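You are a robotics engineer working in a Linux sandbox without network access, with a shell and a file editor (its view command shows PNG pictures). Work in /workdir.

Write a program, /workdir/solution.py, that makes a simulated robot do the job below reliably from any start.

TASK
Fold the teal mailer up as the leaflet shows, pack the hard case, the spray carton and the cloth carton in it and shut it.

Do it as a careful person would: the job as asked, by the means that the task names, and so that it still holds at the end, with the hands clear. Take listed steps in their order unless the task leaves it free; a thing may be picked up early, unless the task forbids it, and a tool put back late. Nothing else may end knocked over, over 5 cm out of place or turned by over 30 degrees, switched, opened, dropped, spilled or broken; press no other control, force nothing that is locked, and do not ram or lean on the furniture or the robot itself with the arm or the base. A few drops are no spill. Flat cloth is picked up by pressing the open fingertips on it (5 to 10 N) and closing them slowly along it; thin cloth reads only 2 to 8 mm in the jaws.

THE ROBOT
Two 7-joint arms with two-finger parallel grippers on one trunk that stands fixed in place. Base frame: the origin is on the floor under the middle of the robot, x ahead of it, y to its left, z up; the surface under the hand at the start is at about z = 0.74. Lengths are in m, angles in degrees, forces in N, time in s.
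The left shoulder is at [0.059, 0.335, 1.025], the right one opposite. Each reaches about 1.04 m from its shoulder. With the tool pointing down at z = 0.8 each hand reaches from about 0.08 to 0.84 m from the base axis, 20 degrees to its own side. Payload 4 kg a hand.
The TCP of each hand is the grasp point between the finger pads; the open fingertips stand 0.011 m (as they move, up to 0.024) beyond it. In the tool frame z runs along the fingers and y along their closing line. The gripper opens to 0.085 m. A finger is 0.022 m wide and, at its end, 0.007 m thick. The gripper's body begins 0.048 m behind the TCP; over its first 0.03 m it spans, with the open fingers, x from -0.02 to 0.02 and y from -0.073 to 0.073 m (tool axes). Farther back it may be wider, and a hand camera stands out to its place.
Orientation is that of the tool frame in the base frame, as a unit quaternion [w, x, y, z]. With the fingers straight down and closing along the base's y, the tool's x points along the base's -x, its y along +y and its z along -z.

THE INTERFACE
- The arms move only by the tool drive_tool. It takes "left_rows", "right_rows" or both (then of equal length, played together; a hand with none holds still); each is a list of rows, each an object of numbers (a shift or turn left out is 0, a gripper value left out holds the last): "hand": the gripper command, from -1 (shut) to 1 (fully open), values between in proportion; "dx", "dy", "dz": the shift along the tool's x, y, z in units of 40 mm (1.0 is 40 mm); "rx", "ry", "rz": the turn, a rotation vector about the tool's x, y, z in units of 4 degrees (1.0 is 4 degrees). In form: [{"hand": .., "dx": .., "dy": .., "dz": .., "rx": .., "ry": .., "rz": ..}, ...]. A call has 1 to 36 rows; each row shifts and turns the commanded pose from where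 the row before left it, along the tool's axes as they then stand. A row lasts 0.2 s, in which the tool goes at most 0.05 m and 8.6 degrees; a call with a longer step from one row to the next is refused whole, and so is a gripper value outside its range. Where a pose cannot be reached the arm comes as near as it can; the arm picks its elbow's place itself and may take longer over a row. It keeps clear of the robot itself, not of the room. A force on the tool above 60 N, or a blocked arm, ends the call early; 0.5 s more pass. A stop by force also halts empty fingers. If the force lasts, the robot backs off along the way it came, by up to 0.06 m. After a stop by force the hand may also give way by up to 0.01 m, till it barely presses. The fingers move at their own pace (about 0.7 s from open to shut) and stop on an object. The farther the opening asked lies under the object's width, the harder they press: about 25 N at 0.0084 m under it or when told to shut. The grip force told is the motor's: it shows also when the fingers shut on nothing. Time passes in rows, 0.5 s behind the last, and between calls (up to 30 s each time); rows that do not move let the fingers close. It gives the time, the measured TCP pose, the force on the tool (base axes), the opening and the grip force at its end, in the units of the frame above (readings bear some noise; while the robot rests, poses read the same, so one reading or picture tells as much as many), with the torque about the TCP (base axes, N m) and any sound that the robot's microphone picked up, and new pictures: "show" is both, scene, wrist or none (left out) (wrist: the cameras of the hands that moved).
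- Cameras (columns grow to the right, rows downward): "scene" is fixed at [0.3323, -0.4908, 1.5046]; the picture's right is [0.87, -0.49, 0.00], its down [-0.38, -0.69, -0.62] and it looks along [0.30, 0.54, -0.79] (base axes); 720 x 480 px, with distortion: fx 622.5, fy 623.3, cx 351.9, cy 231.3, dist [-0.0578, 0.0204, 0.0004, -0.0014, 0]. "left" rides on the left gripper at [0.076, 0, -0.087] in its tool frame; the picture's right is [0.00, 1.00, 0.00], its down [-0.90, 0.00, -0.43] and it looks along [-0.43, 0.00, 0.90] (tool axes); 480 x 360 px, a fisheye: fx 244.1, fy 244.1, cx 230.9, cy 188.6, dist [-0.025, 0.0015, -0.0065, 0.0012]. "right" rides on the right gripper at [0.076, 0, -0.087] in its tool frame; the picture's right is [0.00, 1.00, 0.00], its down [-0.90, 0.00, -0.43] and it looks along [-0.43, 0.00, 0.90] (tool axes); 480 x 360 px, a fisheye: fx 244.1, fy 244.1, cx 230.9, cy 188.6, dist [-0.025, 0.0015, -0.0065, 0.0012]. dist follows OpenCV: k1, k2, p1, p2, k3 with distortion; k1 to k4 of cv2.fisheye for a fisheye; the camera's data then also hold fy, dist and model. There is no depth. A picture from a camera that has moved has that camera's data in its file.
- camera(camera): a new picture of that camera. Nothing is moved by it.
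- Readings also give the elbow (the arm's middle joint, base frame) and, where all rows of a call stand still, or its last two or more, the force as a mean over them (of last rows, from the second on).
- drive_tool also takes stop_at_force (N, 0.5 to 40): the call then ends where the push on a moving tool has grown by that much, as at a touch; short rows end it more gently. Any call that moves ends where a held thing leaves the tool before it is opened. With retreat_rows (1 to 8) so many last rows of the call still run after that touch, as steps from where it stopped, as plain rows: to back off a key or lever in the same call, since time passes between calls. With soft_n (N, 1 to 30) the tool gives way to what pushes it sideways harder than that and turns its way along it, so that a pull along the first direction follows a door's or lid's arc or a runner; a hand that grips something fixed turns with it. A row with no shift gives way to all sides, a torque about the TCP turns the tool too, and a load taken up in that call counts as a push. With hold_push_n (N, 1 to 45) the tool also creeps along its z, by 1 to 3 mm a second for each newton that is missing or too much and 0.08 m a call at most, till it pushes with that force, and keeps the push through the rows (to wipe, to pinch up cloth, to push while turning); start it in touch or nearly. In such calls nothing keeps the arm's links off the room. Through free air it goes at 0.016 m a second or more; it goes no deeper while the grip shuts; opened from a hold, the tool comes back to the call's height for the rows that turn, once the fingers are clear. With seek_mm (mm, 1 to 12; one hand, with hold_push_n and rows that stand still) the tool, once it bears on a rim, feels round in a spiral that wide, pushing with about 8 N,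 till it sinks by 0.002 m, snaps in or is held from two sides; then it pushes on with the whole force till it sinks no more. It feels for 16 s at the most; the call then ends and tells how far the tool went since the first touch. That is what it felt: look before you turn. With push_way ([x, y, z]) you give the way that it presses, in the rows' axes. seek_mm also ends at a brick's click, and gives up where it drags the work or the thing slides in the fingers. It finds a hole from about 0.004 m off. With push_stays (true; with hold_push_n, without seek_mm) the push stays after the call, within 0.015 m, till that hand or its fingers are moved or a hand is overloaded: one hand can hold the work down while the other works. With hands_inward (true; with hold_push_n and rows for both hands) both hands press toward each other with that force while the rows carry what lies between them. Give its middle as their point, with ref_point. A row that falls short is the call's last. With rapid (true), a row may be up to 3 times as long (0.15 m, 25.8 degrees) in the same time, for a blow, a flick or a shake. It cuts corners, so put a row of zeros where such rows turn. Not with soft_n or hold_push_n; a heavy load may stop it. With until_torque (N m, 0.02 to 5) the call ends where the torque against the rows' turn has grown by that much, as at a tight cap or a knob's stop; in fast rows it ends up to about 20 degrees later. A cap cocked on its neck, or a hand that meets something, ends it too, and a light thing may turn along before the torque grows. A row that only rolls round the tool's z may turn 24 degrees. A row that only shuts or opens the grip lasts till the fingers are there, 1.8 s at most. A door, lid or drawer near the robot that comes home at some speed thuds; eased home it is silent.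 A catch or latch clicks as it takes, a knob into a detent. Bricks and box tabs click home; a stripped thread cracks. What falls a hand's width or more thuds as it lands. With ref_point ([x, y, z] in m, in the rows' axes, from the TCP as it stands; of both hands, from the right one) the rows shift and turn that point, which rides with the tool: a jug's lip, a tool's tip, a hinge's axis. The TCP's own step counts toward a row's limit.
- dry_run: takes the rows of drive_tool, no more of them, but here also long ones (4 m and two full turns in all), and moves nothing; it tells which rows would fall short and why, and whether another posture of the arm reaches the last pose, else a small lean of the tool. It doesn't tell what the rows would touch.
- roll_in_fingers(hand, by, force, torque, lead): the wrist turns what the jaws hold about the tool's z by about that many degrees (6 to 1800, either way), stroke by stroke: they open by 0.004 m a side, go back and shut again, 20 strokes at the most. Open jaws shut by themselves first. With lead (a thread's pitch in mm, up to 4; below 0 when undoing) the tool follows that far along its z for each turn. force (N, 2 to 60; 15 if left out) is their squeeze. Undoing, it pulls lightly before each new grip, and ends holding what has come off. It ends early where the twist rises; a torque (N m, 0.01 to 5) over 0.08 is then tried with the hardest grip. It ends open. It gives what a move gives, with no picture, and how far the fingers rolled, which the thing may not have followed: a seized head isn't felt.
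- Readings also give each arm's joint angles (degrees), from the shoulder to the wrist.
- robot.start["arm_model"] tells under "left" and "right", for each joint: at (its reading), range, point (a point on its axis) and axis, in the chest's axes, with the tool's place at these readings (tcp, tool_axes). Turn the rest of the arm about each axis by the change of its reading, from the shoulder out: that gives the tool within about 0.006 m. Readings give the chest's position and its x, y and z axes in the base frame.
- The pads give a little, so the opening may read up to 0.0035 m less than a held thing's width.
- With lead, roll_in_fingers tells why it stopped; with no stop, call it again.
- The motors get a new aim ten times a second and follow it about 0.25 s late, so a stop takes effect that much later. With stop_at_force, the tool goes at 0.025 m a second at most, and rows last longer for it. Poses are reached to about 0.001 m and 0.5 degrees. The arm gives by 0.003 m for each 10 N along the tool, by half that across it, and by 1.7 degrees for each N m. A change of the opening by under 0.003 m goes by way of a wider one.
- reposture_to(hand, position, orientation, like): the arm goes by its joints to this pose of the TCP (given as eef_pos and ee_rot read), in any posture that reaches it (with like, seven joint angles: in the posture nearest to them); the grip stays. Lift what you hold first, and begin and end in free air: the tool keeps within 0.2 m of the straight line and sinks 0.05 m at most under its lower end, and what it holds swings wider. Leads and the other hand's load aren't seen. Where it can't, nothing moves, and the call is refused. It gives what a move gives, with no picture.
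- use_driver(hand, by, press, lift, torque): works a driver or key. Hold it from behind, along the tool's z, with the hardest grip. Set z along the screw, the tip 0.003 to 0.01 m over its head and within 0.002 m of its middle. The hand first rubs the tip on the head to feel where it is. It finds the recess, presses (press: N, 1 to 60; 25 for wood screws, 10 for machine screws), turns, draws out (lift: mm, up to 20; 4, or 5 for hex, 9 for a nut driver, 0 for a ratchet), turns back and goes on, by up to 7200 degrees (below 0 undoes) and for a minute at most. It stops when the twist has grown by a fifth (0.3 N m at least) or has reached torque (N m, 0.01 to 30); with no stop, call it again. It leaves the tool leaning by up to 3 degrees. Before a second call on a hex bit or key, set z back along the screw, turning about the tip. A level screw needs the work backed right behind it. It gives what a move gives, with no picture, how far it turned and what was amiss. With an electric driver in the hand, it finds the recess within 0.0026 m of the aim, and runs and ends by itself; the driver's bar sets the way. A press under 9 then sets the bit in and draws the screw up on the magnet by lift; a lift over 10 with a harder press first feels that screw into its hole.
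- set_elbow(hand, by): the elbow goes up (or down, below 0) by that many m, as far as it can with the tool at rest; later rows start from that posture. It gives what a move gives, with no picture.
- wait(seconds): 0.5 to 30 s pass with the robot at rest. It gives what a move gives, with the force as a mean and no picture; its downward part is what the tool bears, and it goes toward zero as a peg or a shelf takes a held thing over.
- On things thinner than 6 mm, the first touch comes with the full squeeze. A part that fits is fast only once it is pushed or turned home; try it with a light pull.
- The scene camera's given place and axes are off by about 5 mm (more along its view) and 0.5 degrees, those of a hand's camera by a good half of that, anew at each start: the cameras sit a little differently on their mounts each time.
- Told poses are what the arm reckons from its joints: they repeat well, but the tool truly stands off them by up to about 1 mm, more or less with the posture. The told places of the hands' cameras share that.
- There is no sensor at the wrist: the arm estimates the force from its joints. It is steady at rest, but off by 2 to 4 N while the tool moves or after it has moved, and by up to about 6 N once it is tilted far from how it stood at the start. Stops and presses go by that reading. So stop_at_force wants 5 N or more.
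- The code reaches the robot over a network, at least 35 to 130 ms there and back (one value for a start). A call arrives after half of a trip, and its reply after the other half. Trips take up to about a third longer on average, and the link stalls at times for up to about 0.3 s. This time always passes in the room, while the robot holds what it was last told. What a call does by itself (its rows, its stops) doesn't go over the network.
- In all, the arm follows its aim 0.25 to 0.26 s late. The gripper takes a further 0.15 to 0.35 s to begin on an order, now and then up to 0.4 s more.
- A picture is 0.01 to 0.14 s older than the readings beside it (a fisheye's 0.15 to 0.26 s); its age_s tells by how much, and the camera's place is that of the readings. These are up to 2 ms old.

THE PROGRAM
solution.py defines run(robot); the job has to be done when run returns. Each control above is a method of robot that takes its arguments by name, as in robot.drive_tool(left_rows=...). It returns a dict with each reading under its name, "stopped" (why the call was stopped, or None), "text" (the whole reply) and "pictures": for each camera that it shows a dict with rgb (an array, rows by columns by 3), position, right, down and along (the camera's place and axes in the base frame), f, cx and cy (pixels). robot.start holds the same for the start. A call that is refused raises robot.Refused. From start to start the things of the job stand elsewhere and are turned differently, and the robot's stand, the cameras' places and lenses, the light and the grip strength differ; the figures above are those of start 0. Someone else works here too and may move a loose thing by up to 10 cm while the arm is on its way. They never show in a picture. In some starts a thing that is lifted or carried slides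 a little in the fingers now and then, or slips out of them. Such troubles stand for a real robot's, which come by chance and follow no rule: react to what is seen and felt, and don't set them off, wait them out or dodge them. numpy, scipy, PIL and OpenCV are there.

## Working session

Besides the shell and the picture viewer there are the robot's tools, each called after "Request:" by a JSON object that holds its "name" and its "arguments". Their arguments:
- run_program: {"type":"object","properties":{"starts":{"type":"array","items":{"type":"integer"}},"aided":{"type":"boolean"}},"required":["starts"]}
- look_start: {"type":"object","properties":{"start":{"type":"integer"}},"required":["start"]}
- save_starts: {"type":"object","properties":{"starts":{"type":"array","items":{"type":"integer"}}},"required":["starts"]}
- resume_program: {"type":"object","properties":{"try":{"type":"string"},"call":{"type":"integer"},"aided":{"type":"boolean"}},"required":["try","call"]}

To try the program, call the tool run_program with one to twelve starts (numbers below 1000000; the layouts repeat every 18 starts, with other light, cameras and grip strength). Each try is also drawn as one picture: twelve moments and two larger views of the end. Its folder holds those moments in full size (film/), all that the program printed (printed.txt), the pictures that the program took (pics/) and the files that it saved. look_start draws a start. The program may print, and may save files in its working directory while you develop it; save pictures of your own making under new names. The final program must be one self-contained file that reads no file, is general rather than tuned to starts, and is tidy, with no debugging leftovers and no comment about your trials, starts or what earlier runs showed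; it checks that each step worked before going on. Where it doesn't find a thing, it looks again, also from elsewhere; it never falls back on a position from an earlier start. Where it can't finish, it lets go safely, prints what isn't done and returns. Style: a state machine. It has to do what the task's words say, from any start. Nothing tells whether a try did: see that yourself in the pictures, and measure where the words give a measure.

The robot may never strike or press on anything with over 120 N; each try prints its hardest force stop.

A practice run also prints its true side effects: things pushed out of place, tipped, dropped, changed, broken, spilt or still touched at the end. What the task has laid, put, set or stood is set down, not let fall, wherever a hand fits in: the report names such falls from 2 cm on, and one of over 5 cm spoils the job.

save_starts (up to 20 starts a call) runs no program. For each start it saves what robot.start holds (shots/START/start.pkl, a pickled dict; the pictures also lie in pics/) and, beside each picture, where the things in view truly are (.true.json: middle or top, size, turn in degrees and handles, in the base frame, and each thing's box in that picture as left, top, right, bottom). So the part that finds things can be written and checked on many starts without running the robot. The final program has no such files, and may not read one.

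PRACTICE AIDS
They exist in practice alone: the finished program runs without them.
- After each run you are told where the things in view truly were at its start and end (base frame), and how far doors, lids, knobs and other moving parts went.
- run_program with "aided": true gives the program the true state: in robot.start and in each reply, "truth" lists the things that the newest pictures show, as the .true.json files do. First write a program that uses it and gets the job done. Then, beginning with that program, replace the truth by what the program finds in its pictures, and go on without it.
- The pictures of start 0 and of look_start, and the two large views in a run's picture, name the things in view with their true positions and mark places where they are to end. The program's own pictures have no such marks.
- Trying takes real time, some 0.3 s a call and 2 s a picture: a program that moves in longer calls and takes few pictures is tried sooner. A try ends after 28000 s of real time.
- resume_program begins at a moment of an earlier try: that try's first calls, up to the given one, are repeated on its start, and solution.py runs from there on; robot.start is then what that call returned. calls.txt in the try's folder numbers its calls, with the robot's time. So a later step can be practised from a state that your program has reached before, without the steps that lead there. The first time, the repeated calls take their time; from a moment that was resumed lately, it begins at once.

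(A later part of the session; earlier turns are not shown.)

```bash
cd /workdir && cat src/p1_model.py src/p2_sight.py
```

```text
# ---------------------------------------------------------------- shapes

Panel = namedtuple("Panel", "parent hinge outward outline")


def make_panels():
    """The flat blank: each panel's parent, a point on its crease, the way it leaves it, and its outline."""
    def both(half):
        return half + [(-u, v) for u, v in reversed(half)]
    panels = {
        "floor": Panel(None, (0, 0), (0, 1), both([(103.2, -56.5), (103.2, 56.5)])),
        "front wall": Panel("floor", (0, -56.5), (0, -1),
                            both([(4, -109), (9, -113), (11, -119.2), (100, -119.2), (100, -56.5)])),
        "back wall": Panel("floor", (0, 56.5), (0, 1), both([(100, 56.5), (100, 119.5)])),
        "lid": Panel("back wall", (0, 119.5), (0, 1), both([(92.2, 119.5), (92.2, 229.1)])),
        "tuck flap": Panel("lid", (0, 229.1), (0, 1), both([(86.3, 229.1), (86.3, 267), (79.5, 280), (66, 285.4)]))}
    for hand, s in SIDE.items():
        for name, parent, outline in (
                ("front ear", "front wall", [(100, -117), (125, -116), (151.2, -101.5), (151.2, -60), (100, -60)]),
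                ("back ear", "back wall", [(100, 60), (151.2, 60), (151.2, 101.5), (125, 116), (100, 117)]),
                ("lid wing", "lid", [(92.2, 121), (106, 125.5), (120, 135.5), (135, 153), (144.7, 169),
                                     (144.7, 203), (92.2, 222)]),
                ("outer wall", "floor", [(103.2, -57.4), (166.2, -57.4), (166.2, 57.4), (103.2, 57.4)]),
                ("wall top", hand + " outer wall", [(166.2, -53.4), (173.2, -53.4), (173.2, 53.4), (166.2, 53.4)]),
                ("inner wall", hand + " wall top", [(173.2, -53.4), (233.3, -50.3), (233.3, 50.3), (173.2, 53.4)])):
            panels[hand + " " + name] = Panel(parent, (s * outline[0][0], 0), (s, 0),
                                              [(s * u, v) for u, v in outline][::s])
    return panels


def make_chart():
    """The flat blank at a pixel for each mm, with each panel's number on it and -1 beside it."""
    chart = np.full((600, 600), -1, np.int16)
    for i, panel in enumerate(PANELS.values()):
        cv2.fillPoly(chart, [np.round(np.add(panel.outline, 300)).astype(np.int32)], i)
    return chart


def panel_at(flat):
    u, v = np.clip(np.round(flat[..., :2] + 300), 0, 599).astype(int).T
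    return CHART[v, u].T


def make_rim():
    """Points round all the panels: their panel's number, their flat place and the way out of the panel."""
    rim = []
    for i, panel in enumerate(PANELS.values()):
        corners = np.c_[panel.outline, np.zeros(len(panel.outline))]
        for a, b in zip(corners, np.roll(corners, -1, 0)):
            count = int(np.linalg.norm(b - a) / 7) + 1
            rim += [(i, a + (b - a) * (k + 0.5) / count, np.cross(unit(b - a), EZ)) for k in range(count)]
    return map(np.array, zip(*rim))


PANELS = make_panels()
CHART = make_chart()
RIM_PANEL, RIM, RIM_OUT = make_rim()
RIM_CUT = panel_at(RIM + 4 * RIM_OUT) < 0
POSE = ("x", "y", "yaw")
ROUGH, NEAR = dict(zip(POSE, (20, 20, 5))), dict(zip(POSE, (6, 6, 2)))  # how far a pose may be off


def panel_places(shape):
    """The turns and shifts that take each panel's flat (u, v, 0) into the base frame.

    A shape maps x, y and yaw to the floor's pose, and each panel's name to the angle it is folded by.
    """
    places = {None: (turn(EZ, shape["yaw"]), np.array([shape["x"], shape["y"], TABLE + 1.5]))}
    for name, panel in PANELS.items():
        R, t = places[panel.parent]
        fold = turn([panel.outward[1], -panel.outward[0], 0], shape.get(name, 0.0))
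        hinge = np.array([*panel.hinge, 0.0])
        places[name] = R @ fold, t + R @ (hinge - fold @ hinge)
    return [np.array(part) for part in zip(*(places[name] for name in PANELS))]


def block(*ranges, count=2):
    """Points that fill a box."""
    return np.stack(np.meshgrid(*(np.linspace(*ends, count) for ends in ranges)), -1).reshape(-1, len(ranges))


def hand_parts(gap):
    """Convex parts of a hand in its tool frame: two fingers, their links, the palm, and last the wrist."""
    tip = fingertip(gap)
    finger = block((-12, 12), (gap / 2 - 1, gap / 2 + 16), (tip - 45, tip + 1))
    links = np.r_[block((-14, 14), (gap / 2 - 1, gap / 2 + 32), (tip - 55, tip - 44)),
                  block((-19, 19), (0, 66), (-70, -58))]
    return [finger, finger * [1, -1, 1], links, links * [1, -1, 1], block((-20, 20), (-38, 38), (-80, -47)),
            block((-56, 104), (-48, 48), (-330, -78), count=4)]


# Size; whether it is gripped end to end, and how deep; where its underside is let go in the box, and where it is to lie.
Item = namedtuple("Item", "size lengthwise depth place rest")
ITEMS = {"hard case": Item((155, 52, 34), False, 15, (0, 3, 6), (0, 28)),
         "spray carton": Item((85, 28, 22), False, 8, (37, -21, 18), (36, -21)),
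         "cloth carton": Item((66, 38, 18), True, 7, (-43, -23, 17), (-43, -22))}
CASE, SPRAY, CLOTH = ITEMS
MAILER = "mailer"


# ---------------------------------------------------------------- sight

class View:
    """A picture from a hand's camera, in colours that make the table white."""

    def __init__(self, hand, picture, poses, mount):
        self.hand, self.lens, self.mount = hand, picture, mount
        self.centre = 1000 * np.array(picture["position"])
        self.axes = np.array([picture[key] for key in ("right", "down", "along")])
        rgb = cv2.GaussianBlur(np.asarray(picture["rgb"], np.float32), (0, 0), 0.7)
        clear = np.zeros(rgb.shape[:2], np.uint8)
        cv2.circle(clear, (int(picture["cx"]), int(picture["cy"])), int(0.97 * picture["f"]), 1, -1)
        for owner, pose in poses.items():
            for part in hand_parts(pose.gap)[:5 if owner == hand else 6]:
                points = pose.p + part @ pose.R.T
                points = points[(points - self.centre) @ self.axes[2] > 0]
                if len(points) > 2:
                    cv2.fillConvexPoly(clear, cv2.convexHull(self.pixels(points).astype(np.int32)), 0)
        self.clear = clear.astype(np.float32)
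        grey = (clear > 0) & (np.ptp(rgb, axis=2) < 0.3 * rgb.max(2))
        grey &= rgb[..., 1] > 0.5 * np.percentile(rgb[grey, 1], 97)
        rgb /= np.median(rgb[grey], axis=0)
        r, g, b = rgb.transpose(2, 0, 1)
        self.light, self.chroma = g.copy(), g - r
        teal = (np.minimum(g, b) - r) / (g + 0.08)
        self.tint = {MAILER: np.clip(5 * teal - 0.7, 0, 1)}
        self.streaks = np.clip(4 * cv2.morphologyEx(teal, cv2.MORPH_BLACKHAT, np.ones((7, 7))) - 0.2, 0, 1)
        light, share = (cv2.blur(np.float32(grey * layer), (61, 61)) + 1e-3 for layer in (g, 1))
        self.bare = np.float32((np.ptp(rgb, axis=2) < 0.13) & (g > 0.75 * light / share) & grey)
        # Closing takes the print off the things.
        r, g, b = cv2.morphologyEx(rgb, cv2.MORPH_CLOSE, np.ones((5, 5))).transpose(2, 0, 1)
        self.tint[CASE] = np.clip(6 * np.minimum(r - g, 2 * (g - b)) / (r + 0.08) - 1, 0, 1)
        self.tint[CLOTH] = np.clip(6 * (r - g - 3 * np.maximum(g - b, 0)) / (r + 0.08), 0, 1)
        white = np.minimum(r, b) * (1 - self.tint[CLOTH] ** 2)
        self.tint[SPRAY] = np.clip(5 * (white * share / light - 0.95), 0, 1)
        self.tint_in_box = {**self.tint, SPRAY: np.clip(2.5 * (white - 0.25), 0, 1)}
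        glare = np.clip(8 * (white * share / light - 1.08), 0, 1) * cv2.dilate(self.tint[CLOTH], np.ones((29, 29)))
        self.tint[CLOTH] = np.maximum(self.tint[CLOTH], glare)

    def pixels(self, points):
        local = (points - self.centre) @ self.axes.T - self.mount[:3]
        local = local + np.cross(local, np.radians(self.mount[3:]))
        aside = np.linalg.norm(local[..., :2], axis=-1, keepdims=True) + 1e-9
        angle = np.minimum(np.arctan2(aside, local[..., 2:]), 1.6)
        angle = angle * np.polyval([*self.lens["dist"][::-1], 1], angle ** 2)
        return local[..., :2] / aside * angle * [self.lens["f"], self.lens["fy"]] + [self.lens["cx"], self.lens["cy"]]

    def sample(self, layer, pixels):
        """The layer's values at a grid of pixels; NaN where the view is not clear."""
        pixels = pixels.astype(np.float32)
        clear = cv2.remap(self.clear, pixels, None, cv2.INTER_LINEAR)
        return np.where(clear > 0.99, cv2.remap(layer, pixels, None, cv2.INTER_LINEAR), np.nan)

    def rim(self, places, out=0.0, face=1.5):
        """The panels' rim points, on the faces that are turned to this camera."""
        R, t = (part[RIM_PANEL] for part in places)
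        points = np.einsum("nij,nj->ni", R, RIM + out * RIM_OUT) + t
        return points + face * R[:, :, 2] * np.sign(((self.centre - points) * R[:, :, 2]).sum(1))[:, None]

    def silhouette(self, places):
        pixels, mask = np.round(8 * self.pixels(self.rim(places))).astype(np.int32), np.zeros_like(self.clear)
        for i in range(len(PANELS)):
            cv2.fillPoly(mask, [pixels[RIM_PANEL == i]], 1, shift=3)
        return mask

    def sightlines(self, places):
        """Which rim points no panel hides, and at which of them the card's brown cut edge shows."""
        points, (R, t) = self.rim(places), places
        ray = self.centre - points
        start, way = (points - t[:, None]) @ R, ray @ R
        share = -start[..., 2] / (way[..., 2] + 1e-9)
        hit = panel_at(start + share[..., None] * way) == np.arange(len(R))[:, None]
        shown = ~(hit & (share > 0.015) & (share < 1)).any(0)
        facing = (np.einsum("nij,nj->ni", R[RIM_PANEL], RIM_OUT) * ray).sum(1) / (ray ** 2).sum(1)
        return shown, shown & RIM_CUT & (facing * self.lens["f"] > 0.6)

    def likeness(self, places):
        """How well the panels cover the teal seen, and their cut edges the streaks in it."""
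        cut = self.pixels(self.rim(places, face=0.0))[None]
        return ((self.silhouette(places) * self.clear * (self.tint[MAILER] - 0.4)).sum()
                + 8 * np.nansum(self.sample(self.streaks, cut) * self.sightlines(places)[1]))

    def outline(self, places):
        """The rim points at which the teal should be seen to end: their numbers, pixels and outward normals."""
        points, (shown, brown) = self.rim(places), self.sightlines(places)
        pixels = self.pixels(points)
        along = self.pixels(points + np.einsum("nij,nj->ni", places[0][RIM_PANEL], np.cross(EZ, RIM_OUT))) - pixels
        normal = unit(along[:, ::-1] * [1, -1] + 1e-9)
        normal *= np.sign(((self.pixels(self.rim(places, 1.0)) - pixels) * normal).sum(1))[:, None]
        mask = cv2.morphologyEx(self.silhouette(places), cv2.MORPH_CLOSE, np.ones((5, 5)))
        ladder = self.sample(mask, pixels[:, None] + np.array([-3, 3, 6])[:, None] * normal[:, None])
        outermost = (ladder[:, 0] > 0.9) & (ladder[:, 1:].sum(1) < 0.1)
        # Against other panels, a rim shows only by its cut edge; one just inside another would be mistaken for it.
        crowded = (cdist(pixels - 1.5 * normal, pixels[brown]) < 4) & (cdist(points, points[brown]) > 12)
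        index = np.flatnonzero(shown & ~crowded.any(1) & (outermost | brown & (ladder.sum(1) > 2.9)))
        return index, pixels[index], normal[index]

    def edges(self, places, reach):
        """Seeks where the teal ends near each point of the outline. Returns their numbers, normals and found pixels."""
        index, pixels, normal = self.outline(places)
        if not len(index):
            return index, normal, pixels
        steps = np.arange(-reach - 1, reach + 1.1, 0.5)
        grid = pixels[:, None] + steps[:, None] * normal[:, None]
        chroma, teal = self.sample(self.chroma, grid), self.sample(self.tint[MAILER], grid - 1.5 * normal[:, None])
        fall = np.nan_to_num(chroma[:, :-4] - chroma[:, 4:])
        before, peak, after = fall[:, :-2], fall[:, 1:-1], fall[:, 2:]
        shifts = steps[3:-3] + 0.25 * (before - after) / np.minimum(before + after - 2 * peak, -1e-6)
        ends = ((peak >= np.maximum(before, after)) & (teal[:, 1:-5] > 0.4)
                & (peak > 0.015 + 0.2 * chroma[:, 1:-5])
                & (self.sample(self.tint[MAILER], grid + 1.5 * normal[:, None])[:, 3:-3] < 0.7))
        shifts = np.where(ends, shifts, 1000)
        found = pixels + np.take_along_axis(shifts, np.abs(shifts).argmin(1)[:, None], 1) * normal
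        clear = np.isfinite(chroma[:, np.abs(steps) < 4]).all(1)
        return index[clear], normal[clear], found[clear]


def plan_view(views, layer, xs, ys, height):
    """The views' mean of a layer on a level grid at this height over the table, and where any of them sees it."""
    grid = np.stack(np.meshgrid(xs, ys, [TABLE + height], indexing="ij"), -1)[:, :, 0]
    values = np.array([view.sample(layer(view), view.pixels(grid)) for view in views])
    weights = np.isfinite(values) * [unit(view.centre - grid)[..., 2] ** 6 for view in views]
    total = weights.sum(0)
    return ((np.nan_to_num(values) * weights).sum(0) / (total + 1e-12)).astype(np.float32), total > 0


def find_edge(views, xs, ys, axis):
    """Where along that axis of the grid a straight edge of the table runs across it."""
    light, seen = plan_view(views, lambda view: view.light, xs, ys, 0)
    slope = ndimage.gaussian_filter1d(np.where(seen, light, np.nan), 2, axis, order=1)
    strength = np.abs(np.ma.median(np.ma.masked_invalid(slope), 1 - axis)) * (np.isfinite(slope).sum(1 - axis) > 25)
    return float((xs, ys)[axis][strength.argmax()])


def find_blank(views):
    """The flat blank's rough pose."""
    xs, ys = np.arange(-100, 1150, 6), np.arange(-650, 800, 6)
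    teal, seen = plan_view(views, lambda view: view.tint[MAILER], xs, ys, 3)
    grid = np.stack(np.meshgrid(*[np.arange(-300, 301, 6)] * 2, [0], indexing="ij"), -1)[:, :, 0]
    found = []
    for yaw in range(-180, 180, 4):
        stencil = (panel_at(grid @ turn(EZ, yaw)) >= 0).astype(np.float32)
        _, score, _, (j, i) = cv2.minMaxLoc(cv2.matchTemplate((2 * teal - 1) * seen, stencil, cv2.TM_CCORR))
        found.append((score / stencil.sum(), xs[i + 50], ys[j + 50], yaw))
    score, *pose = max(found)
    if score < 0.4:
        raise Setback("the mailer is not in sight")
    return dict(zip(POSE, map(float, pose)))


def search(views, shape, ranges):
    """Tries each of these entries of the shape over its range in turn, for the best likeness."""
    def misfit(trial):
        places = panel_places(trial)
        return -sum(view.likeness(places) for view in views)
    for key, values in ranges:
        guess = shape.get(key, 0.0)
        shape = min(({**shape, key: float(value)} for value in (guess, *values)),
                    key=lambda trial: misfit(trial) + 0.3 * abs(trial[key] - guess))
    return shape


def fit(views, shape, doubts, reaches=(20, 12, 7, 4, 3), mounts=()):
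    """Refines the shape's entries named in doubts (and these camera mounts) on the edges seen.

    Returns the shape and the share of its edges that are seen where it has them.
    """
    keys, guess, mounted = list(doubts), dict(shape), np.array(mounts)
    doubt = np.array([*doubts.values(), *[3, 3, 3, 0.4, 0.4, 0.4] * len(mounts)], float)

    def places_at(change):
        shape.update({key: guess.get(key, 0.0) + by for key, by in zip(keys, change)})
        for i, mount in enumerate(mounts):
            mount[:] = mounted[i] + change[len(keys) + 6 * i:][:6]
        return panel_places(shape)

    def misses(change):
        places = places_at(change)
        return np.concatenate([((view.pixels(view.rim(places)[index]) - found) * normal).sum(1)
                               for view, (index, normal, found) in zip(views, edges)])
    shape, change = dict(shape), np.zeros(len(doubt))
    for reach in reaches:
        edges = [view.edges(places_at(change), reach) for view in views]
        first = misses(change)
        slopes = np.array([misses(change + nudge) - first for nudge in 0.01 * np.eye(len(doubt))]).T / 0.01
        step = np.zeros(len(doubt))
        for width in reach / np.array([2, 3, 4, 5, 5]):
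            weighted = slopes.T * 0.25 / (1 + ((first + slopes @ step) / width) ** 2) ** 2
            step = -np.linalg.solve(weighted @ slopes + np.diag(doubt ** -2), weighted @ first + change / doubt ** 2)
        change += step
    last = np.abs(misses(change))
    return shape, (last < 1.2).sum() / (len(last) + 10)


def find_shape(views, shape, sought, lost):
    """The mailer's shape near this one, and how well it fits. The sought folds may be anywhere in their ranges."""
    ranges = {"back wall": shape["back wall"] + np.array([-12, 13]), **sought}
    ranges = [(name, np.arange(*ends, 3 if name == "back wall" else 5)) for name, ends in ranges.items()]
    doubts = {**NEAR, "back wall": 6, "front wall": 5, "lid": 3, "tuck flap": 2, **dict.fromkeys(sought, 8)}
    found = fit(views, search(views, shape, 2 * ranges), doubts)
    if found[1] < 0.65 or lost:
        anywhere = [(key, shape[key] + np.linspace(-far, far, 25)) for key, far in zip(POSE, (120, 120, 36))]
        found = max(found, fit(views, search(views, shape, 3 * (anywhere + ranges)), doubts), key=lambda it: it[1])
    return found


def match_item(views, name, in_box, xs, ys, yaws):
    """The best place on this grid for the thing's top face: how clearly it stands out, x, y and yaw."""
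    size, pitch = ITEMS[name].size, xs[1] - xs[0]
    half = int((np.hypot(*size[:2]) / 2 + 10) / pitch)
    wide = [axis[0] + pitch * np.arange(-half, len(axis) + half) for axis in (xs, ys)]
    tint, seen = plan_view(views, lambda view: (view.tint_in_box if in_box else view.tint)[name], *wide,
                           3 * in_box + size[2] * (0.7 if name == CASE else 1))
    tint = tint[tuple(ndimage.distance_transform_edt(~seen, return_distances=False, return_indices=True))]
    grid = pitch * np.stack(np.meshgrid(*[np.arange(-half, half + 1)] * 2, [0], indexing="ij"), -1)[:, :, 0]
    found = []
    for yaw in yaws:
        flat = (grid @ turn(EZ, yaw))[..., :2]

        def mean(middle, extent):
            stencil = np.clip((np.divide(extent, 2) - np.abs(flat - middle)) / pitch + 0.5, 0, 1).prod(-1)
            return cv2.matchTemplate(tint, (stencil / stencil.sum()).astype(np.float32), cv2.TM_CCORR)
        sides = [mean((s * (size[0] / 2 + 4), 0), (8, size[1])) for s in (-1, 1)]
        sides += [mean((0, s * (size[1] / 2 + 4)), (size[0], 8)) for s in (-1, 1)]
        _, score, _, (j, i) = cv2.minMaxLoc((np.clip(mean(0, size[:2]) - np.array(sides), 0, None).prod(0)) ** 0.25)
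        found.append((score, float(xs[i]), float(ys[j]), float(yaw)))
    return max(found)


def find_item(views, name, x_range, y_range, in_box=False):
    """The thing's x, y and yaw, if it is seen within these ranges."""
    score, x, y, yaw = match_item(views, name, in_box, np.arange(*x_range, 3), np.arange(*y_range, 3), range(0, 180, 8))
    near = np.arange(-7.0, 8.0)
    find_item.score = score  #D
    return np.array(match_item(views, name, in_box, x + near, y + near, yaw + near)[1:]) if score > 0.36 else None
```

```bash
cd /workdir && sed -n 1,330p src/p3_moves.py
```

```text
# ---------------------------------------------------------------- the work place

GRID = np.stack(np.meshgrid(np.arange(150.0, 950, 5), np.arange(-600.0, 700, 5), [TABLE], indexing="ij"), -1)[:, :, 0]
OVERHANG = 42.0

# Where the hands go to look: u (toward their own sides), v, w and attitude.
OVERVIEW = (230, 0, 320, attitude(180)), (190, -30, 320, attitude(90, 15, -90))
FROM_CORNER = 170, -122, 260, attitude(90, 34, -90)
FROM_FRONT = 140, -200, 250, attitude(90, 24, -90)
FROM_ABOVE = 205, -40, 260, attitude(90, 20, -90)


def footprint(name, pose, margin=0.0):
    return (np.abs(Frame(*pose).local(GRID)) <= np.divide(ITEMS[name].size, 2) + margin).all(-1)


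def distance_to(cells):
    return 5 * ndimage.distance_transform_edt(~cells)


class Bench:
    """What is known of the table, the mailer and the things, and the looks that keep it true."""

    def __init__(self, robot):
        self.arms = Arms(robot)
        self.mounts = {hand: np.zeros(6) for hand in HANDS}
        self.shape = dict.fromkeys(PANELS, 0.0)
        self.items, self.views = {}, []
        self.edge = self.middle = self.room = self.holder = None

    @property
    def pose(self):
        return np.array([self.shape[key] for key in POSE])

    def frame(self, hand="right"):
        """The mailer's frame, mirrored so that u points to that hand's side."""
        return Frame(*self.pose, SIDE[hand])

    def snap(self, aims):
        """Takes the hands to these aims and returns what their cameras see there."""
        arms = self.arms
        arms.move({hand: [aim, PAUSE] for hand, aim in aims.items()}, show="wrist")
        poses = {hand: arms.measured(hand) for hand in HANDS}
        return [View(hand, arms.reply["pictures"][hand], poses, self.mounts[hand]) for hand in aims]

    def tour(self, x, y, stations):
        """What the free hands' cameras see from these stations round that spot."""
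        views = []
        for *uvw, R in stations:
            aims = {hand: Frame(x, y, -90, SIDE[hand]).aim(uvw, R) for hand in HANDS if hand != self.holder}
            for hand, aim in aims.items():
                posture = self.arms.plan(hand, aim)[1]
                if posture:
                    self.arms.change_posture(hand, aim, posture)
            views += self.snap(aims)
        return views

    def overview(self, attempt):
        """Views of the whole table, from another place at each attempt."""
        shift = (0, 40, -40)[attempt % 3]
        return self.tour(500 + shift, 50 - abs(shift), OVERVIEW)

    def look(self, sought=(), lost=False):
        """Looks at the mailer with the free hands and brings its shape up to date."""
        x, y = np.clip(self.pose[:2], [450, self.middle - 120], [560, self.middle])
        self.views = self.tour(x, y, [FROM_CORNER] if self.holder else [FROM_FRONT, FROM_ABOVE])
        shape, quality = find_shape(self.views, self.shape, dict(sought), lost)
        shape, quality = self.compare(shape, quality, dict(sought), lost)  #D
        if quality < 0.4:
            raise Setback("the mailer does not look as it should")
        self.shape = shape

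    def spot_items(self, views, names=ITEMS):
        """Notes where on the table these things are seen. Tells whether all of them are."""
        found = {name: find_item(views, name, (self.edge, self.edge + 450), (self.middle - 500, self.middle + 440))
                 for name in names}
        self.items.update({name: pose for name, pose in found.items() if pose is not None})
        return all(pose is not None for pose in found.values())

    def packed(self, name):
        """The thing's u, v and turn in the box at the last look, if it is seen there."""
        x, y, yaw = self.pose
        pose = find_item(self.views[-2:], name, (x - 45, x + 46), (y - 78, y + 79), in_box=True)
        if pose is None:
            return None
        self.items[name] = pose
        return np.array([*self.frame().local((*pose[:2], TABLE))[:2], wrap(pose[2] - yaw, 180)])

    def find_table(self, views):
        self.edge = find_edge(views, np.arange(150, 550), np.arange(-400, 450, 5), 0) + 1.5
        left_edge = find_edge(views, self.edge + np.arange(10, 450, 5), np.arange(400, 700), 1)
        self.middle, self.arms.wall = left_edge - 439, left_edge + 20

    def map_room(self, views):
        """Notes how far each spot of the table is from whatever is no part of the job."""
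        bare, _ = plan_view(views, lambda view: np.maximum(view.bare, view.tint[MAILER]), GRID[:, 0, 0], GRID[0, :, 1], 0)
        free = np.any([bare > 0.5, GRID[..., 0] < self.edge + 10, *(footprint(*it, 25) for it in self.items.items())], 0)
        self.room = distance_to(ndimage.binary_opening(~free, np.ones((3, 3))) | (GRID[..., 1] > self.middle + 415))

    def route(self):
        """Poses that take the flat blank to the table's edge, turning it where there is room for that."""
        here = self.pose
        poses = [here, (self.edge + 119 - OVERHANG, self.middle, here[2] + wrap(-90 - here[2]))]
        if abs(poses[1][2] - here[2]) > 8:
            x, y = np.clip(470, self.edge + 130, self.edge + 205), self.middle - 20
            poses[1:1] = [(x + 42 * sin(yaw), y - 42 * cos(yaw), yaw) for yaw in (here[2], *span(here[2], poses[1][2], 4))]
        return np.array(poses)

    def work_area(self):
        """The cells that the blank will sweep, and those that the folding needs."""
        route, x, y = self.route(), GRID[..., 0], GRID[..., 1] - self.middle
        poses = [pose for a, b in zip(route, route[1:]) for pose in np.linspace(a, b, 2 + int(np.linalg.norm(b - a) / 12))]
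        swept = np.any([panel_at(Frame(*pose).local(GRID)) >= 0 for pose in poses], 0)
        return (distance_to(swept) < 14) | (y < 245) & ((x < 600) & (y > -332) | (np.abs(x - 505) < 25) & (y > -375))

    def parking(self, hand, name, area):
        """The nearest free place for the thing outside that area."""
        yaw = 0 if ITEMS[name].lengthwise else 90
        extent = np.abs(turn(EZ, yaw) @ ITEMS[name].size)[:2] + 24
        blocked = ndimage.maximum_filter(area | (GRID[..., 0] < self.edge + 5), (extent / 5).astype(int))
        away = {other: np.linalg.norm(GRID[..., :2] - pose[:2], axis=-1) for other, pose in self.items.items()}
        reach = np.linalg.norm((GRID - shoulder(hand))[..., :2], axis=-1)
        free = np.all([~blocked, self.room > 62, reach > 275, reach < 660, GRID[..., 0] < self.edge + 360,
                       *(away[other] > 100 for other in away if other != name)], 0)
        if not free.any():
            raise Setback("there is no free place for the " + name)
        return (*GRID[free][np.argmin(away[name][free]), :2], yaw)


# ---------------------------------------------------------------- folding

TIP_CORNERS = np.array([(x, s * y, z) for x in (-11, 11) for s in (-1, 1) for y, z in ((7, 0), (15, -8))], float)


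def on_face(frame, spot, outward, R, pace=SLOW):
    """The aim at which the shut fingers' foremost corner touches a face at that spot."""
    corners = TIP_CORNERS @ R.T
    return frame.aim(np.asarray(spot) - corners[np.argmin(corners @ outward)], R, pace=pace)


def wall_face(end, angle, u, r):
    """A spot on the outside of the front (end -1) or back (end 1) wall, and the outward direction there."""
    outward = np.array([0, end * sin(angle), -cos(angle)])
    return np.array([u, end * (56.5 + r * cos(angle)), 1.5 + r * sin(angle)]) + 1.5 * outward, outward


def side_spot(angle, r=130.0):
    """A spot r from the floor on the outside of the side, with the outer wall at this angle."""
    return np.array([103.2, 0, 1.5]) + turn(EY, -angle) @ [r, 0, -1.5]


def lid_spot(angle, r, off=0.0):
    """A spot r from the lid's crease and `off` outside its middle plane, with the lid folded by this angle."""
    return np.array([0, 56.5 - r * sin(angle) + off * cos(angle), 64.5 + r * cos(angle) + off * sin(angle)])


class Folder(Bench):
    """The moves that fold the mailer."""

    def cage(self, route):
        """For each hand, the inside corner of the blank and the attitude that suit this route best."""
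        def best(hand, sign):
            options = []
            for camera in range(0, 360, 90):
                R = attitude(camera)
                corner = sign * ([153.8, 57.9, 0] + np.abs(R @ [11, 7.5, 0]))
                aims = [Frame(*pose).aim(corner, R) for pose in (*route[::6], route[-1])]
                cost, posture = self.arms.plan(hand, *aims)
                backward, overhang = np.max([(-aim.R[0, 0], self.edge - aim.p[0]) for aim in aims], axis=0)
                options.append((cost + 30 * bool(posture) + 20 * backward + max(0, overhang), corner, R))
            return min(options, key=lambda option: option[0])
        middle, pairs = (route[0, 2] + route[-1, 2]) / 2, []
        for sign in np.array([[1, 1, 0], [1, -1, 0]]):
            leftward = sin(middle + bearing(sign * [158, 69, 0]))
            if abs(leftward) > 0.38:
                grips = {hand: best(hand, -SIDE[hand] * np.sign(leftward) * sign) for hand in HANDS}
                pairs.append((sum(grip[0] for grip in grips.values()) - 400 * abs(leftward), grips))
        return {hand: grip[1:] for hand, grip in min(pairs, key=lambda pair: pair[0])[1].items()}

    def slide(self, route):
        """Cages the flat blank by two opposite inside corners and takes it through these poses.

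        Tells whether the blank still lay where the route begins.
        """
        def on_table(pose, spot, R, pace):
            # A fingertip that does not bear on the table climbs on to the card.
            aim = Frame(*pose).aim(spot, R)
            return offset(aim, np.interp(aim.p[0] - self.edge, [-2, 8], [0, -2.5]) * EZ, pace)
        paths = {}
        for hand, (corner, R) in self.cage(route).items():
            beside = corner + np.sign(corner) * [10, 12, 0]
            # The last turn is made the way that takes up the cage's slack.
            poses = [*route[1:-1], *(route[-1] + angle * np.sign(corner[0] * corner[1]) * EZ for angle in (5, -0.5))]
            carry = [on_table(pose, corner, R, SLOW) for pose in poses]
            down, up = on_table(route[0], beside, R, CREEP), on_table(route[-1], beside, R, CREEP)
            paths[hand] = [offset(down, 15 * EZ), down, PAUSE, on_table(route[0], corner, R, CREEP), *carry,
                           PAUSE, PAUSE, up, offset(up, 130 * EZ)]
            self.arms.repose(hand, offset(down, 90 * EZ), *carry[::6], carry[-1])
        shape, quality = fit(self.snap(dict.fromkeys(HANDS, PAUSE)), self.shape, NEAR)
        print("hover q%.2f" % quality, np.round([shape[k] - self.shape[k] for k in POSE], 1))  #D
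        if quality < 0.35 or np.hypot(shape["x"] - route[0, 0], shape["y"] - route[0, 1]) > 7:
            return False
        self.arms.move(paths)
        self.shape.update(zip(POSE, (*route[-1, :2], wrap(route[-1, 2]))))
        return True

    def press(self, hand, u, v, lean, gap=0.0, toward=0.0):
        """Aims that pin the card at (u, v), counted toward that hand's side, to the table."""
        frame, R = self.frame(hand), attitude(0, lean, toward)
        return [frame.aim((u, v, w), R, gap, pace, at=(11, 0)) for w, pace in ((70, FAST), (12, BRISK), (-11, CREEP))]

    def lift_off(self, hand, by=80.0):
        return [self.arms.shifted(hand, 20 * EZ, pace=SLOW), self.arms.shifted(hand, by * EZ)]

    def raise_back(self):
        """Tips the blank over the table's edge to get a finger under the tuck flap, and creases the back wall."""
        arms, left, right = self.arms, self.frame("left"), self.frame("right")
        depth = 0.36 * (self.edge + 109 - self.pose[0]) - 2
        tip = [left.aim((-25, -116, w), attitude(0), pace=pace) for w, pace in ((120, FAST), (10, BRISK), (-depth, 3))]
        hold = self.press("left", 40, -28, 10)

        def under(angle, depth=25.0):
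            R = attitude(90 + angle, np.interp(angle, [20, 70], [70, 50]))
            return right.aim(wall_face(1, angle, 85, 197)[0] + R @ [0, 0, depth], R, 85.0, BRISK, at=(0, 42.5))
        beside, sweep = under(18, -20), [under(angle) for angle in span(18, 95, 7)]
        arms.repose("right", offset(beside, 50 * EZ), *sweep[::3])
        arms.repose("left", tip[0], *hold)
        arms.move({"left": tip[1:], "right": [beside]})
        self.note("tipped", "right")  #D
        arms.go("right", under(18))
        arms.go("left", tip[1]._replace(pace=3), *hold)
        self.note("held", "right")  #D
        arms.go("right", *sweep, *[PAUSE] * 8, *sweep[:2:-1], under(38), under(38, -25))
        self.note("back free", "left")  #D
        arms.go("left", *self.lift_off("left"))

    def set_back(self):
        """Folds the back wall far over, so that it springs back to upright."""
        arms, right = self.arms, self.frame("right")
        lift, push = attitude(180, 45), attitude(180, 20)

        def under(angle, u=67.0):
            spot = wall_face(1, angle, u, 203)[0] + [0, 13 * sin(angle), -18 - 15 * cos(angle)]
            return right.aim(spot, lift, pace=BRISK)

        def over(angle, pace=SLOW):
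            return on_face(right, *wall_face(1, angle, -40, 56), push, pace)
        leaning = [on_face(right, *wall_face(1, angle, 67, 195), lift, BRISK) for angle in span(84, 124, 7)]
        hold = self.press("left", 205, 0, 10, 85.0)
        arms.repose("left", offset(hold[0], 60 * EZ), *hold)
        arms.repose("right", offset(under(30, 170), 70 * EZ), under(30, 115), under(84), over(130), over(160))
        arms.move({"left": hold, "right": [under(30, 115), under(30)]})
        arms.go("right", *map(under, span(30, 84, 7)), *leaning)
        arms.go("right", over(128, BRISK), over(143), over(170, 3))
        arms.wait(6)
        arms.go("right", over(177, 3))
        arms.wait(12)
        self.note("back deep", "left")  #D
        arms.go("right", over(150), over(130), *leaning[::-1], under(80), under(70))
        arms.go("right", arms.shifted("right", right.axes @ [130, 0, 0]))
        arms.go("left", *self.lift_off("left"))

    def front_grip(self, hand, angle, gap, pace=SLOW):
        """The aim at which that hand has the front wall, standing at this angle, between its pads."""
        R = turn(EX, 90 - angle) @ attitude(90 + 90 * SIDE[hand], np.interp(angle, [55, 90], [0, 18]))
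        spot, outward = wall_face(-1, angle, 52, 37)
        return self.frame(hand).aim(spot - 1.5 * outward, R, gap, pace)

    def raise_front(self):
        """Lifts the overhanging front wall and keeps hold of it."""
        arms, left, right = self.arms, self.frame("left"), self.frame("right")
        R = attitude(180, 37, -90)

        def under(angle, depth=12.0, below=0.0):
            return right.aim(wall_face(-1, angle, 52, 62.5)[0] + R @ [0, -below, depth], R, 30.0, SLOW, at=(0, -15))
        start = under(0, 12, 5)
        beside = offset(start, right.axes @ [0, -12, 0], BRISK)
        path = [right.aim((52, -135, 70), attitude(180, 15, -90), 30.0), offset(beside, 35 * EZ, BRISK),
                beside, start, *map(under, span(0, 53, 6)), under(53, 25.5)]
        upright = [self.front_grip("right", angle, 0.0) for angle in span(53, 90, 8)]
        hold = self.press("left", 55, 0, 25, toward=40)
        arms.repose("right", right.aim((110, -125, 150), attitude(180)), *path, *upright)
        arms.repose("left", offset(hold[0], 60 * EZ), *hold)
        arms.go("left", *hold)
        arms.go("right", *path[:3], PAUSE, *path[3:])
        arms.go("right", self.front_grip("right", 53, 0.0, 3), PAUSE, PAUSE)
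        self.note("pinched", "right")  #D
        arms.go("left", hold[1]._replace(pace=SLOW), hold[0], left.aim((150, 60, 190), attitude(0)))
        self.check_grip("right")
        arms.go("right", *upright)

    def check_grip(self, hand):
        if not 1.5 < self.arms.measured(hand).gap < 7:
            raise Setback("the %s hand has no hold of the card" % hand)

    def grip_front(self, hand):
        """Pinches the front wall and holds it upright; the other hand lets go of it."""
        arms, frame, other = self.arms, self.frame(hand), self.holder
        angle = 90 if other else min(self.shape["front wall"], 90)
        grasp = self.front_grip(hand, angle, 0.0, CREEP)
        loose = self.front_grip(hand, min(angle, 81), np.interp(angle, [60, 85], [55, 35]))
        before = offset(loose, frame.axes @ [45, -10, 60] if other else -50 * loose.R[:, 2])
        upright = [self.front_grip(hand, step, 0.0) for step in span(angle, 90, 8)]
        arms.repose(hand, frame.aim((120, -95, 150), attitude(90 + 90 * SIDE[hand], 10), loose.gap), before, grasp, *upright)
        arms.go(hand, before, loose, PAUSE, grasp, *[PAUSE] * 4)
        self.check_grip(hand)
        if other:
            arms.go(other, arms.shifted(other, 6 * EZ), Aim(gap=35.0), *self.lift_off(other, 70),
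                    arms.shifted(other, frame.axes @ [-110, 0, 70], 0.0))
        arms.go(hand, *upright, PAUSE)
        self.holder, self.shape["front wall"] = hand, 90.0

    def release_front(self, angle):
        """Eases the front wall out to where it will rest, and lets go of it."""
        hand, self.holder, self.shape["front wall"] = self.holder, None, angle
        loose = self.front_grip(hand, angle, 40.0)
        self.arms.go(hand, *[self.front_grip(hand, step, 0.0) for step in span(90, angle, 8)], Aim(gap=40.0),
                     offset(loose, -40 * loose.R[:, 2], BRISK),
                     self.frame(hand).aim((170, -45, 190), attitude(90 + 90 * SIDE[hand], 15)))

    def carry(self, x, y):
        """Takes the held mailer to another place and pins it to the table there."""
        arms, hand = self.arms, self.holder
        held = self.frame().local(arms.aim[hand].p)
        self.shape.update(x=x, y=y, yaw=-90.0)
        grip = self.front_grip(hand, 90, 0.0)
        grip = grip._replace(p=np.r_[self.frame().point(held)[:2], grip.p[2]])
        arms.go(hand, Aim(np.r_[arms.aim[hand].p[:2], grip.p[2] + 15], pace=SLOW), offset(grip, 15 * EZ, BRISK))
```

```bash
cd /workdir && sed -n 331,600p src/p3_moves.py
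```

```text
        self.check_grip(hand)
        arms.go(hand, grip, offset(grip, -6 * EZ, CREEP))

    def fold_flap(self, hand, end, hinge, height, reach, first, last):
        """Pushes a flap with an upright crease round and far over, so that it springs back to square."""
        arms, frame = self.arms, self.frame(hand)

        def behind(angle, out=0.0, up=0.0, pace=SLOW):
            outward, r = np.array([sin(angle), end * cos(angle), 0]), reach + out
            spot = np.array([hinge + r * cos(angle), end * (56.5 - r * sin(angle)), height + up]) + 1.5 * outward
            toward = np.interp(angle, [-40, 0, 150], [25, 0, -45] if end > 0 else [0, 0, 20])
            return on_face(frame, spot, outward, attitude(toward, 40 if end > 0 else 30, toward), pace)
        above, sweep = behind(first, 8, 50, FAST), [behind(angle) for angle in span(first, last, 18)]
        clear = frame.aim((200, 0, height + 72), attitude(0, 30))
        arms.repose(hand, clear, above, *sweep[::3], sweep[-1])
        arms.go(hand, offset(above, frame.axes @ [70, 0, 0]), above, behind(first), *sweep)
        arms.wait(8)
        self.note("flap held", hand, OTHER[hand])  #D
        arms.go(hand, *map(behind, span(last, 60, 18)), behind(60, 8, 62, BRISK), clear)
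        self.note("flap free", hand, OTHER[hand])  #D

    def raise_side(self, hand):
        """Gets a finger under the side's free end and creases the outer wall."""
        arms, frame, holder = self.arms, self.frame(hand), OTHER[hand]

        def under(angle, depth=12.0, pace=SLOW):
            R = attitude(90, 90 - np.clip(angle, 55, 80))
            return frame.aim(side_spot(angle) + R @ [0, 0, depth], R, 30.0, pace, at=(0, 15))
        beside = offset(under(7), frame.axes @ [18, 0, 0], BRISK)
        up = [under(angle) for angle in span(9, 88, 5)]
        back = [*[under(angle, pace=BRISK) for angle in span(88, 35, 10)], under(35, -25, BRISK)]
        arms.repose(hand, offset(beside, frame.axes @ [-20, 0, 110]), beside, *up, *back)
        arms.go(hand, offset(beside, 40 * EZ, BRISK), beside)
        down = arms.aim[holder]
        arms.go(holder, arms.shifted(holder, 35 * EZ, pace=CREEP))
        arms.go(hand, under(7))
        arms.move({hand: [under(9)], holder: [down._replace(pace=CREEP)]})
        arms.go(hand, *up, *back, offset(back[-1], 30 * EZ))
        self.note("side raised", hand, holder)  #D

    def square_back(self, hand, angle):
        """Brings the back wall up to this angle, by a light push on the lid's wing."""
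        frame, R = self.frame(hand), attitude(90, 30)
        path = [frame.aim((u, v, 130), R, 0.0, pace, at=(-11, 0)) for u, v, pace in
                ((200, 100, FAST), (122, 100, BRISK), (122, 72, SLOW), (122, 58 + 128 * cos(angle), 3))]
        self.arms.repose(hand, *path)
        self.arms.go(hand, *path[1:], PAUSE, *path[-2::-1])
        self.note("squared", hand, OTHER[hand])  #D

    def astride(self, hand, gap, w, lean=0, pace=CREEP):
        """The aim with one finger outside the upright side wall, the other inside, and their tips at height w."""
        R = turn(EY, lean) @ attitude(90, 33, -90)
        return self.frame(hand).aim([104.7 - gap * cos(lean), 3, w], R, gap, pace, at=(-11, -gap / 2))

    def roll_side(self, hand):
        """Aims that stand the side up and roll its inner wall over the ears."""
        frame, R = self.frame(hand), turn(EY, 20) @ attitude(90, 33, -90)

        def at_rim(angle, off=0.0):
            return frame.aim(side_spot(angle) + R @ [0, off, 16], R, 60.0, BRISK, at=(0, -43))

        def over(angle):
            spot = [103.2 - 52 * sin(angle), 0, 64.5 + 52 * cos(angle) + 1.5 * sin(angle)]
            return frame.aim(spot, R, 60.0, SLOW, at=(-11, -30 - 9 * cos(angle)))
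        return [at_rim(33, 5), *map(at_rim, span(33, 80, 7)), *map(over, [0, *span(0, 90, 12)])]

    def cradle_side(self, hand):
        """Aims that stand a side up again that has been rolled and has sprung open."""
        def under(angle):
            R, gap = turn(EY, 74 - 0.6 * angle) @ attitude(90, 33, -90), np.interp(angle, [60, 90], [85, 60])
            return self.frame(hand).aim(side_spot(angle, 46), R, gap, SLOW, at=(-11, gap / 2))
        return [under(angle) for angle in span(30, 90, 10)]

    def latch(self, hand, up):
        """After the aims `up`, squeezes the side and eases it till its tabs drop in. Tells whether they clicked."""
        arms, frame, astride = self.arms, self.frame(hand), partial(self.astride, hand)
        down = [astride(52, 55, 15), astride(46, 42, 8), astride(38, 36, 4), astride(32, 22), astride(32, 12)]
        home = astride(10.5, 12)
        away = [Aim(gap=32.0), astride(32, 36, pace=SLOW), astride(32, 74, pace=BRISK),
                frame.aim((190, -40, 130), attitude(90, 10, -90), 32.0)]
        arms.repose(hand, offset(up[0], -60 * up[0].R[:, 2] * [0, 1, 1]), *up, *down, *away, offset(away[-1], 140 * EZ))
        arms.go(hand, *up)
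        self.note("up", hand, OTHER[hand])  #D
        arms.go(hand, *down, *[PAUSE] * 8)
        self.note("down", hand)  #D
        clicks = arms.heard.count("click")
        arms.go(hand, astride(22, 12), astride(16, 12), home._replace(gap=5.0), PAUSE,
                *[Aim(gap=gap) for gap in span(5, 13, 1)], PAUSE)
        for depth in (13, 10, 16):
            self.note("squeezed", hand)  #D
            # The palm bears on the side while the fingers slide its tabs over the slots, then drives them home.
            arms.go(hand, Aim(gap=9.8), PAUSE, arms.shifted(hand, -depth * EZ, pace=3), *[PAUSE] * 3,
                    Aim(gap=6.5), *[PAUSE] * 4, Aim(gap=2.5), *[PAUSE] * 4,
                    Aim(gap=8.6), arms.shifted(hand, -20 * EZ, pace=3), *[PAUSE] * 6)
            self.note("pecked", hand)  #D
            arms.go(hand, home._replace(gap=None), Aim(gap=14.0))
            if arms.heard.count("click") > clicks:
                break
        arms.go(hand, *away)
        return arms.heard.count("click") > clicks

    def crease_lid(self):
        """Takes the tuck flap and bends it forward and the lid back, out of the way for packing."""
        arms, right = self.arms, self.frame("right")

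        def grip(share, gap=0.0, pace=SLOW):
            lid, flap = -70 * share, 55 * share
            spot = lid_spot(lid, 109.6) + 24 * np.array([0, -sin(flap), cos(flap)]) + 22 * EX
            return right.aim(spot, turn(EX, flap) @ attitude(180, 14), gap, pace)
        sweep, start = [grip(share) for share in span(0, 1, 0.1)], grip(0, 60.0, BRISK)
        arms.repose("right", offset(start, right.axes @ [60, 0, 70]), start, *sweep[::3])
        arms.go("right", offset(start, 55 * EZ), start, PAUSE, grip(0, pace=3), *[PAUSE] * 4)
        self.note("tuck pinched", "right")  #D
        arms.go("right", *sweep, *[PAUSE] * 5)
        self.note("tuck bent", "right", "scene")  #D
        loose = grip(0.56, 60.0)
        arms.go("right", *map(grip, span(1, 0.56, 0.1)), Aim(gap=60.0), offset(loose, -55 * loose.R[:, 2], BRISK))
        self.note("tuck free", "right", "scene")  #D
        arms.go("right", right.aim((200, 0, 230), attitude(180)))


# ---------------------------------------------------------------- packing

class Packer(Folder):
    """The moves that carry the things and shut the box."""

    def steady(self, hand):
        """Pins the box by the top of that hand's side wall, clear of the opening."""
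        frame, R = self.frame(hand), attitude(0, 25)
        path = [frame.aim((u, -5, w), R, 0.0, pace, at=(-11, 0))
                for u, w, pace in ((150, 150, FAST), (99, 90, BRISK), (99, 76, SLOW), (99, 62, CREEP))]
        self.arms.repose(hand, *path)
        self.arms.go(hand, *path[1:], PAUSE)

    def unsteady(self, hand):
        self.arms.go(hand, *self.lift_off(hand, 30), self.frame(hand).aim((220, 0, 180), attitude(0, 10)))

    def grips(self, hand, name, place):
        """The aims that grip the thing where it lies and hold it at the place, the ways round that suit the arm."""
        item = ITEMS[name]
        width = item.size[0 if item.lengthwise else 1]
        R = attitude(90, 12, -90) if item.lengthwise else attitude(0)

        def ways(x, y, yaw):
            return [Frame(x, y, yaw + half).aim((0, 0, item.size[2] - item.depth), R, width, SLOW) for half in (0, 180)]

        def crowding(aim):
            leftmost = (aim.p + np.concatenate(hand_parts(width)) @ aim.R.T)[:, 1].max()
            i, j = ((aim.p + 80 * aim.R[:, 0] - GRID[0, 0])[:2] / 5).astype(int)
            cramped = hand == "right" and self.room[min(i, len(GRID) - 1), j] < 20
            return 20 * max(0, leftmost + 5 - self.arms.wall) + 150 * cramped

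        def cost(pair):
            here, there = pair
            return (self.arms.plan(hand, offset(here, 110 * EZ), here, offset(there, 90 * EZ))[0]
                    + crowding(here) + crowding(there) + 0.2 * np.linalg.norm(spin(here.R, there.R)))
        return min(((here, there) for here in ways(*self.items[name]) for there in ways(*place)[:2 - item.lengthwise]),
                   key=cost)

    def pick(self, hand, name, place, via=()):
        """Has a close look at the thing and grips it. Returns the aim that holds it at the place."""
        arms = self.arms
        for _ in range(4):
            here, there = self.grips(hand, name, place)
            wide, tight = min(85.0, here.gap + 28), here.gap - 12
            back = np.minimum(-45 * here.R[:2, 0], [45, max(0, arms.wall - 100 - here.p[1])])
            high, hover = (offset(here, [*back, height])._replace(gap=wide) for height in (130, 70))
            arms.repose(hand, high, here, *[there._replace(p=p + 110 * EZ) for p in (*via, there.p)], there)
            x, y, yaw = self.items[name]
            arms.go(hand, hover)
            seen = find_item(self.snap({hand: PAUSE}), name, (x - 120, x + 120), (y - 120, y + 120))
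            if seen is None:
                raise Setback("the %s is not where it was" % name)
            self.items[name], twist = seen, wrap(seen[2] - yaw, 180)
            self.tell(name)  #D
            if np.hypot(seen[0] - x, seen[1] - y) < 12 and abs(twist) < 12:
                break
        else:
            raise Setback("the %s does not lie still" % name)
        here = Aim(here.p + [seen[0] - x, seen[1] - y, 0], turn(EZ, twist) @ here.R, wide, CREEP)
        arms.go(hand, offset(here, 60 * EZ), offset(here, 30 * EZ, BRISK))
        if not arms.go(hand, here, stop_at_force=12):
            raise Setback("the fingers met something on their way to the " + name)
        arms.go(hand, Aim(gap=tight), PAUSE)
        if not -8 < arms.measured(hand).gap - there.gap < 3:
            raise Setback("the %s is not in the fingers" % name)
        arms.carrying = hand, here._replace(gap=tight)
        return there._replace(gap=tight)

    def put(self, hand, aim, height, *via):
        """Carries the thing at this height to the aim and lowers it. Returns how far above the aim it came to rest."""
        arms = self.arms
        level = arms.carrying[1].p[2] + height
        arms.go(hand, arms.shifted(hand, 10 * EZ, pace=SLOW), Aim(np.r_[arms.aim[hand].p[:2], level], pace=BRISK),
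                *[aim._replace(p=np.r_[p[:2], level], pace=FAST) for p in (*via, aim.p)])
        arms.go(hand, aim._replace(pace=CREEP), stop_at_force=8)
        return arms.aim[hand].p[2] - aim.p[2]

    def release_item(self, hand):
        self.arms.carrying = None
        self.arms.go(hand, Aim(gap=self.arms.measured(hand).gap + 4), PAUSE, *self.lift_off(hand, 90))

    def push_back(self, hand):
        """Squares the case up against the back wall, with two fingers."""
        frame, R = self.frame(hand), attitude(90, 3, -90)
        path = [frame.aim((0, v, w), R, 70.0, pace) for v, w, pace in ((-45, 110, FAST), (-36, 70, BRISK), (-36, 22, SLOW))]
        push = frame.aim((0, 3, 20), attitude(90, 20, -90), 70.0, CREEP, at=(11, 0))
        self.arms.repose(hand, *path, push)
        self.arms.go(hand, *path[1:], push, PAUSE)
        self.note("pushed", hand)  #D
        self.arms.go(hand, offset(push, frame.axes @ [0, -6, 5], SLOW), offset(push, frame.axes @ [0, -30, 100], BRISK))

    def drag(self, hand, name, start, by):
        """Drags a thing in the box on from the spot start (u, v), with the fingertips pressed on its top."""
        arms, frame = self.arms, self.frame()
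        above = frame.aim((*start, 75), attitude(90 - 90 * SIDE[hand], 8, -90), pace=BRISK)
        clear = offset(above, frame.axes @ [0, -50, 45])
        arms.repose(hand, clear, above)
        arms.go(hand, above)
        arms.go(hand, offset(above, (ITEMS[name].size[2] - 80) * EZ, CREEP), stop_at_force=6)
        self.note("touched", hand)  #D
        end = arms.shifted(hand, frame.axes @ [*by, -4], pace=3)
        arms.go(hand, arms.shifted(hand, -4 * EZ), PAUSE, end, PAUSE, offset(end, 15 * EZ, CREEP),
                offset(end, 60 * EZ, BRISK), clear)

    def close_lid(self):
        """Brings the lid over with one finger, while the other curls the tuck flap in behind the front wall."""
        arms, right = self.arms, self.frame("right")

        def behind(lid, r, lean, gap=85.0, pace=SLOW, beyond=0.0):
            R = turn(EX, -lean) @ attitude(0, 14)
            return right.aim(lid_spot(lid, r, 1.5) + 15 * EX + beyond * R[:, 2], R, gap, pace, at=(11, -gap / 2))

        def curl(lid, flap, r, reach, pace=CREEP):
            rear = lid_spot(lid, r, 1.5)
            front = lid_spot(lid, 109.6) + lid_spot(lid + flap, reach, 1.5) - lid_spot(0, 0)
            return behind(lid, r, -bearing((rear - front)[1:]), np.linalg.norm(rear - front), pace)

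        def hook(lid):
            return behind(lid, 109.6, 18, beyond=16)

        def follow(*aims):
            arms.go("right", *aims, PAUSE)
            self.note("lid", "right")  #D
            if arms.lag("right") > 11:
                raise Setback("the lid does not go down")
        if self.shape["lid"] < 25:
            start = self.shape["lid"] - 16
            sweep = [offset(hook(start), right.axes @ [0, 10, 0], BRISK), *map(hook, span(start, 20, 8))]
        else:
            sweep = []
        sweep += [behind(30, 88, 22), behind(42, 82, 18)]
        arms.repose("right", offset(sweep[0], 100 * EZ), *sweep[::3], curl(66, 108, 72, 28))
        follow(Aim(gap=85.0), *sweep, PAUSE, PAUSE)
        follow(curl(44, 70, 78, 32), curl(46, 90, 75, 30), curl(48, 112, 72, 30), *[PAUSE] * 3)
        follow(curl(58, 112, 72, 29), curl(64, 111, 72, 28), curl(70, 107, 72, 26))
        follow(behind(74, 76, 0, 60.0, CREEP), behind(80, 80, 0, 70.0, CREEP))
        follow(behind(90, 84, -8, 70.0, CREEP), behind(94, 84, -8, 70.0, 3))

    def square_front(self):
        """Pushes the front wall up against the tuck flap, while the other hand holds the lid down."""
        frame, R = self.frame("left"), attitude(0, 30)
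        path = [frame.aim((u, v, w), R, 0.0, pace, at=(0, -7)) for u, v, w, pace in
                ((110, -90, 110, FAST), (60, -85, 56, BRISK), (60, -70, 56, SLOW), (60, -57, 56, 3))]
        self.arms.go("left", *self.lift_off("left", 40), *path)
        self.arms.wait(8)
        self.note("front pushed", "left")  #D
        self.arms.go("left", *path[-2::-1], frame.aim((200, -90, 170), R))
```

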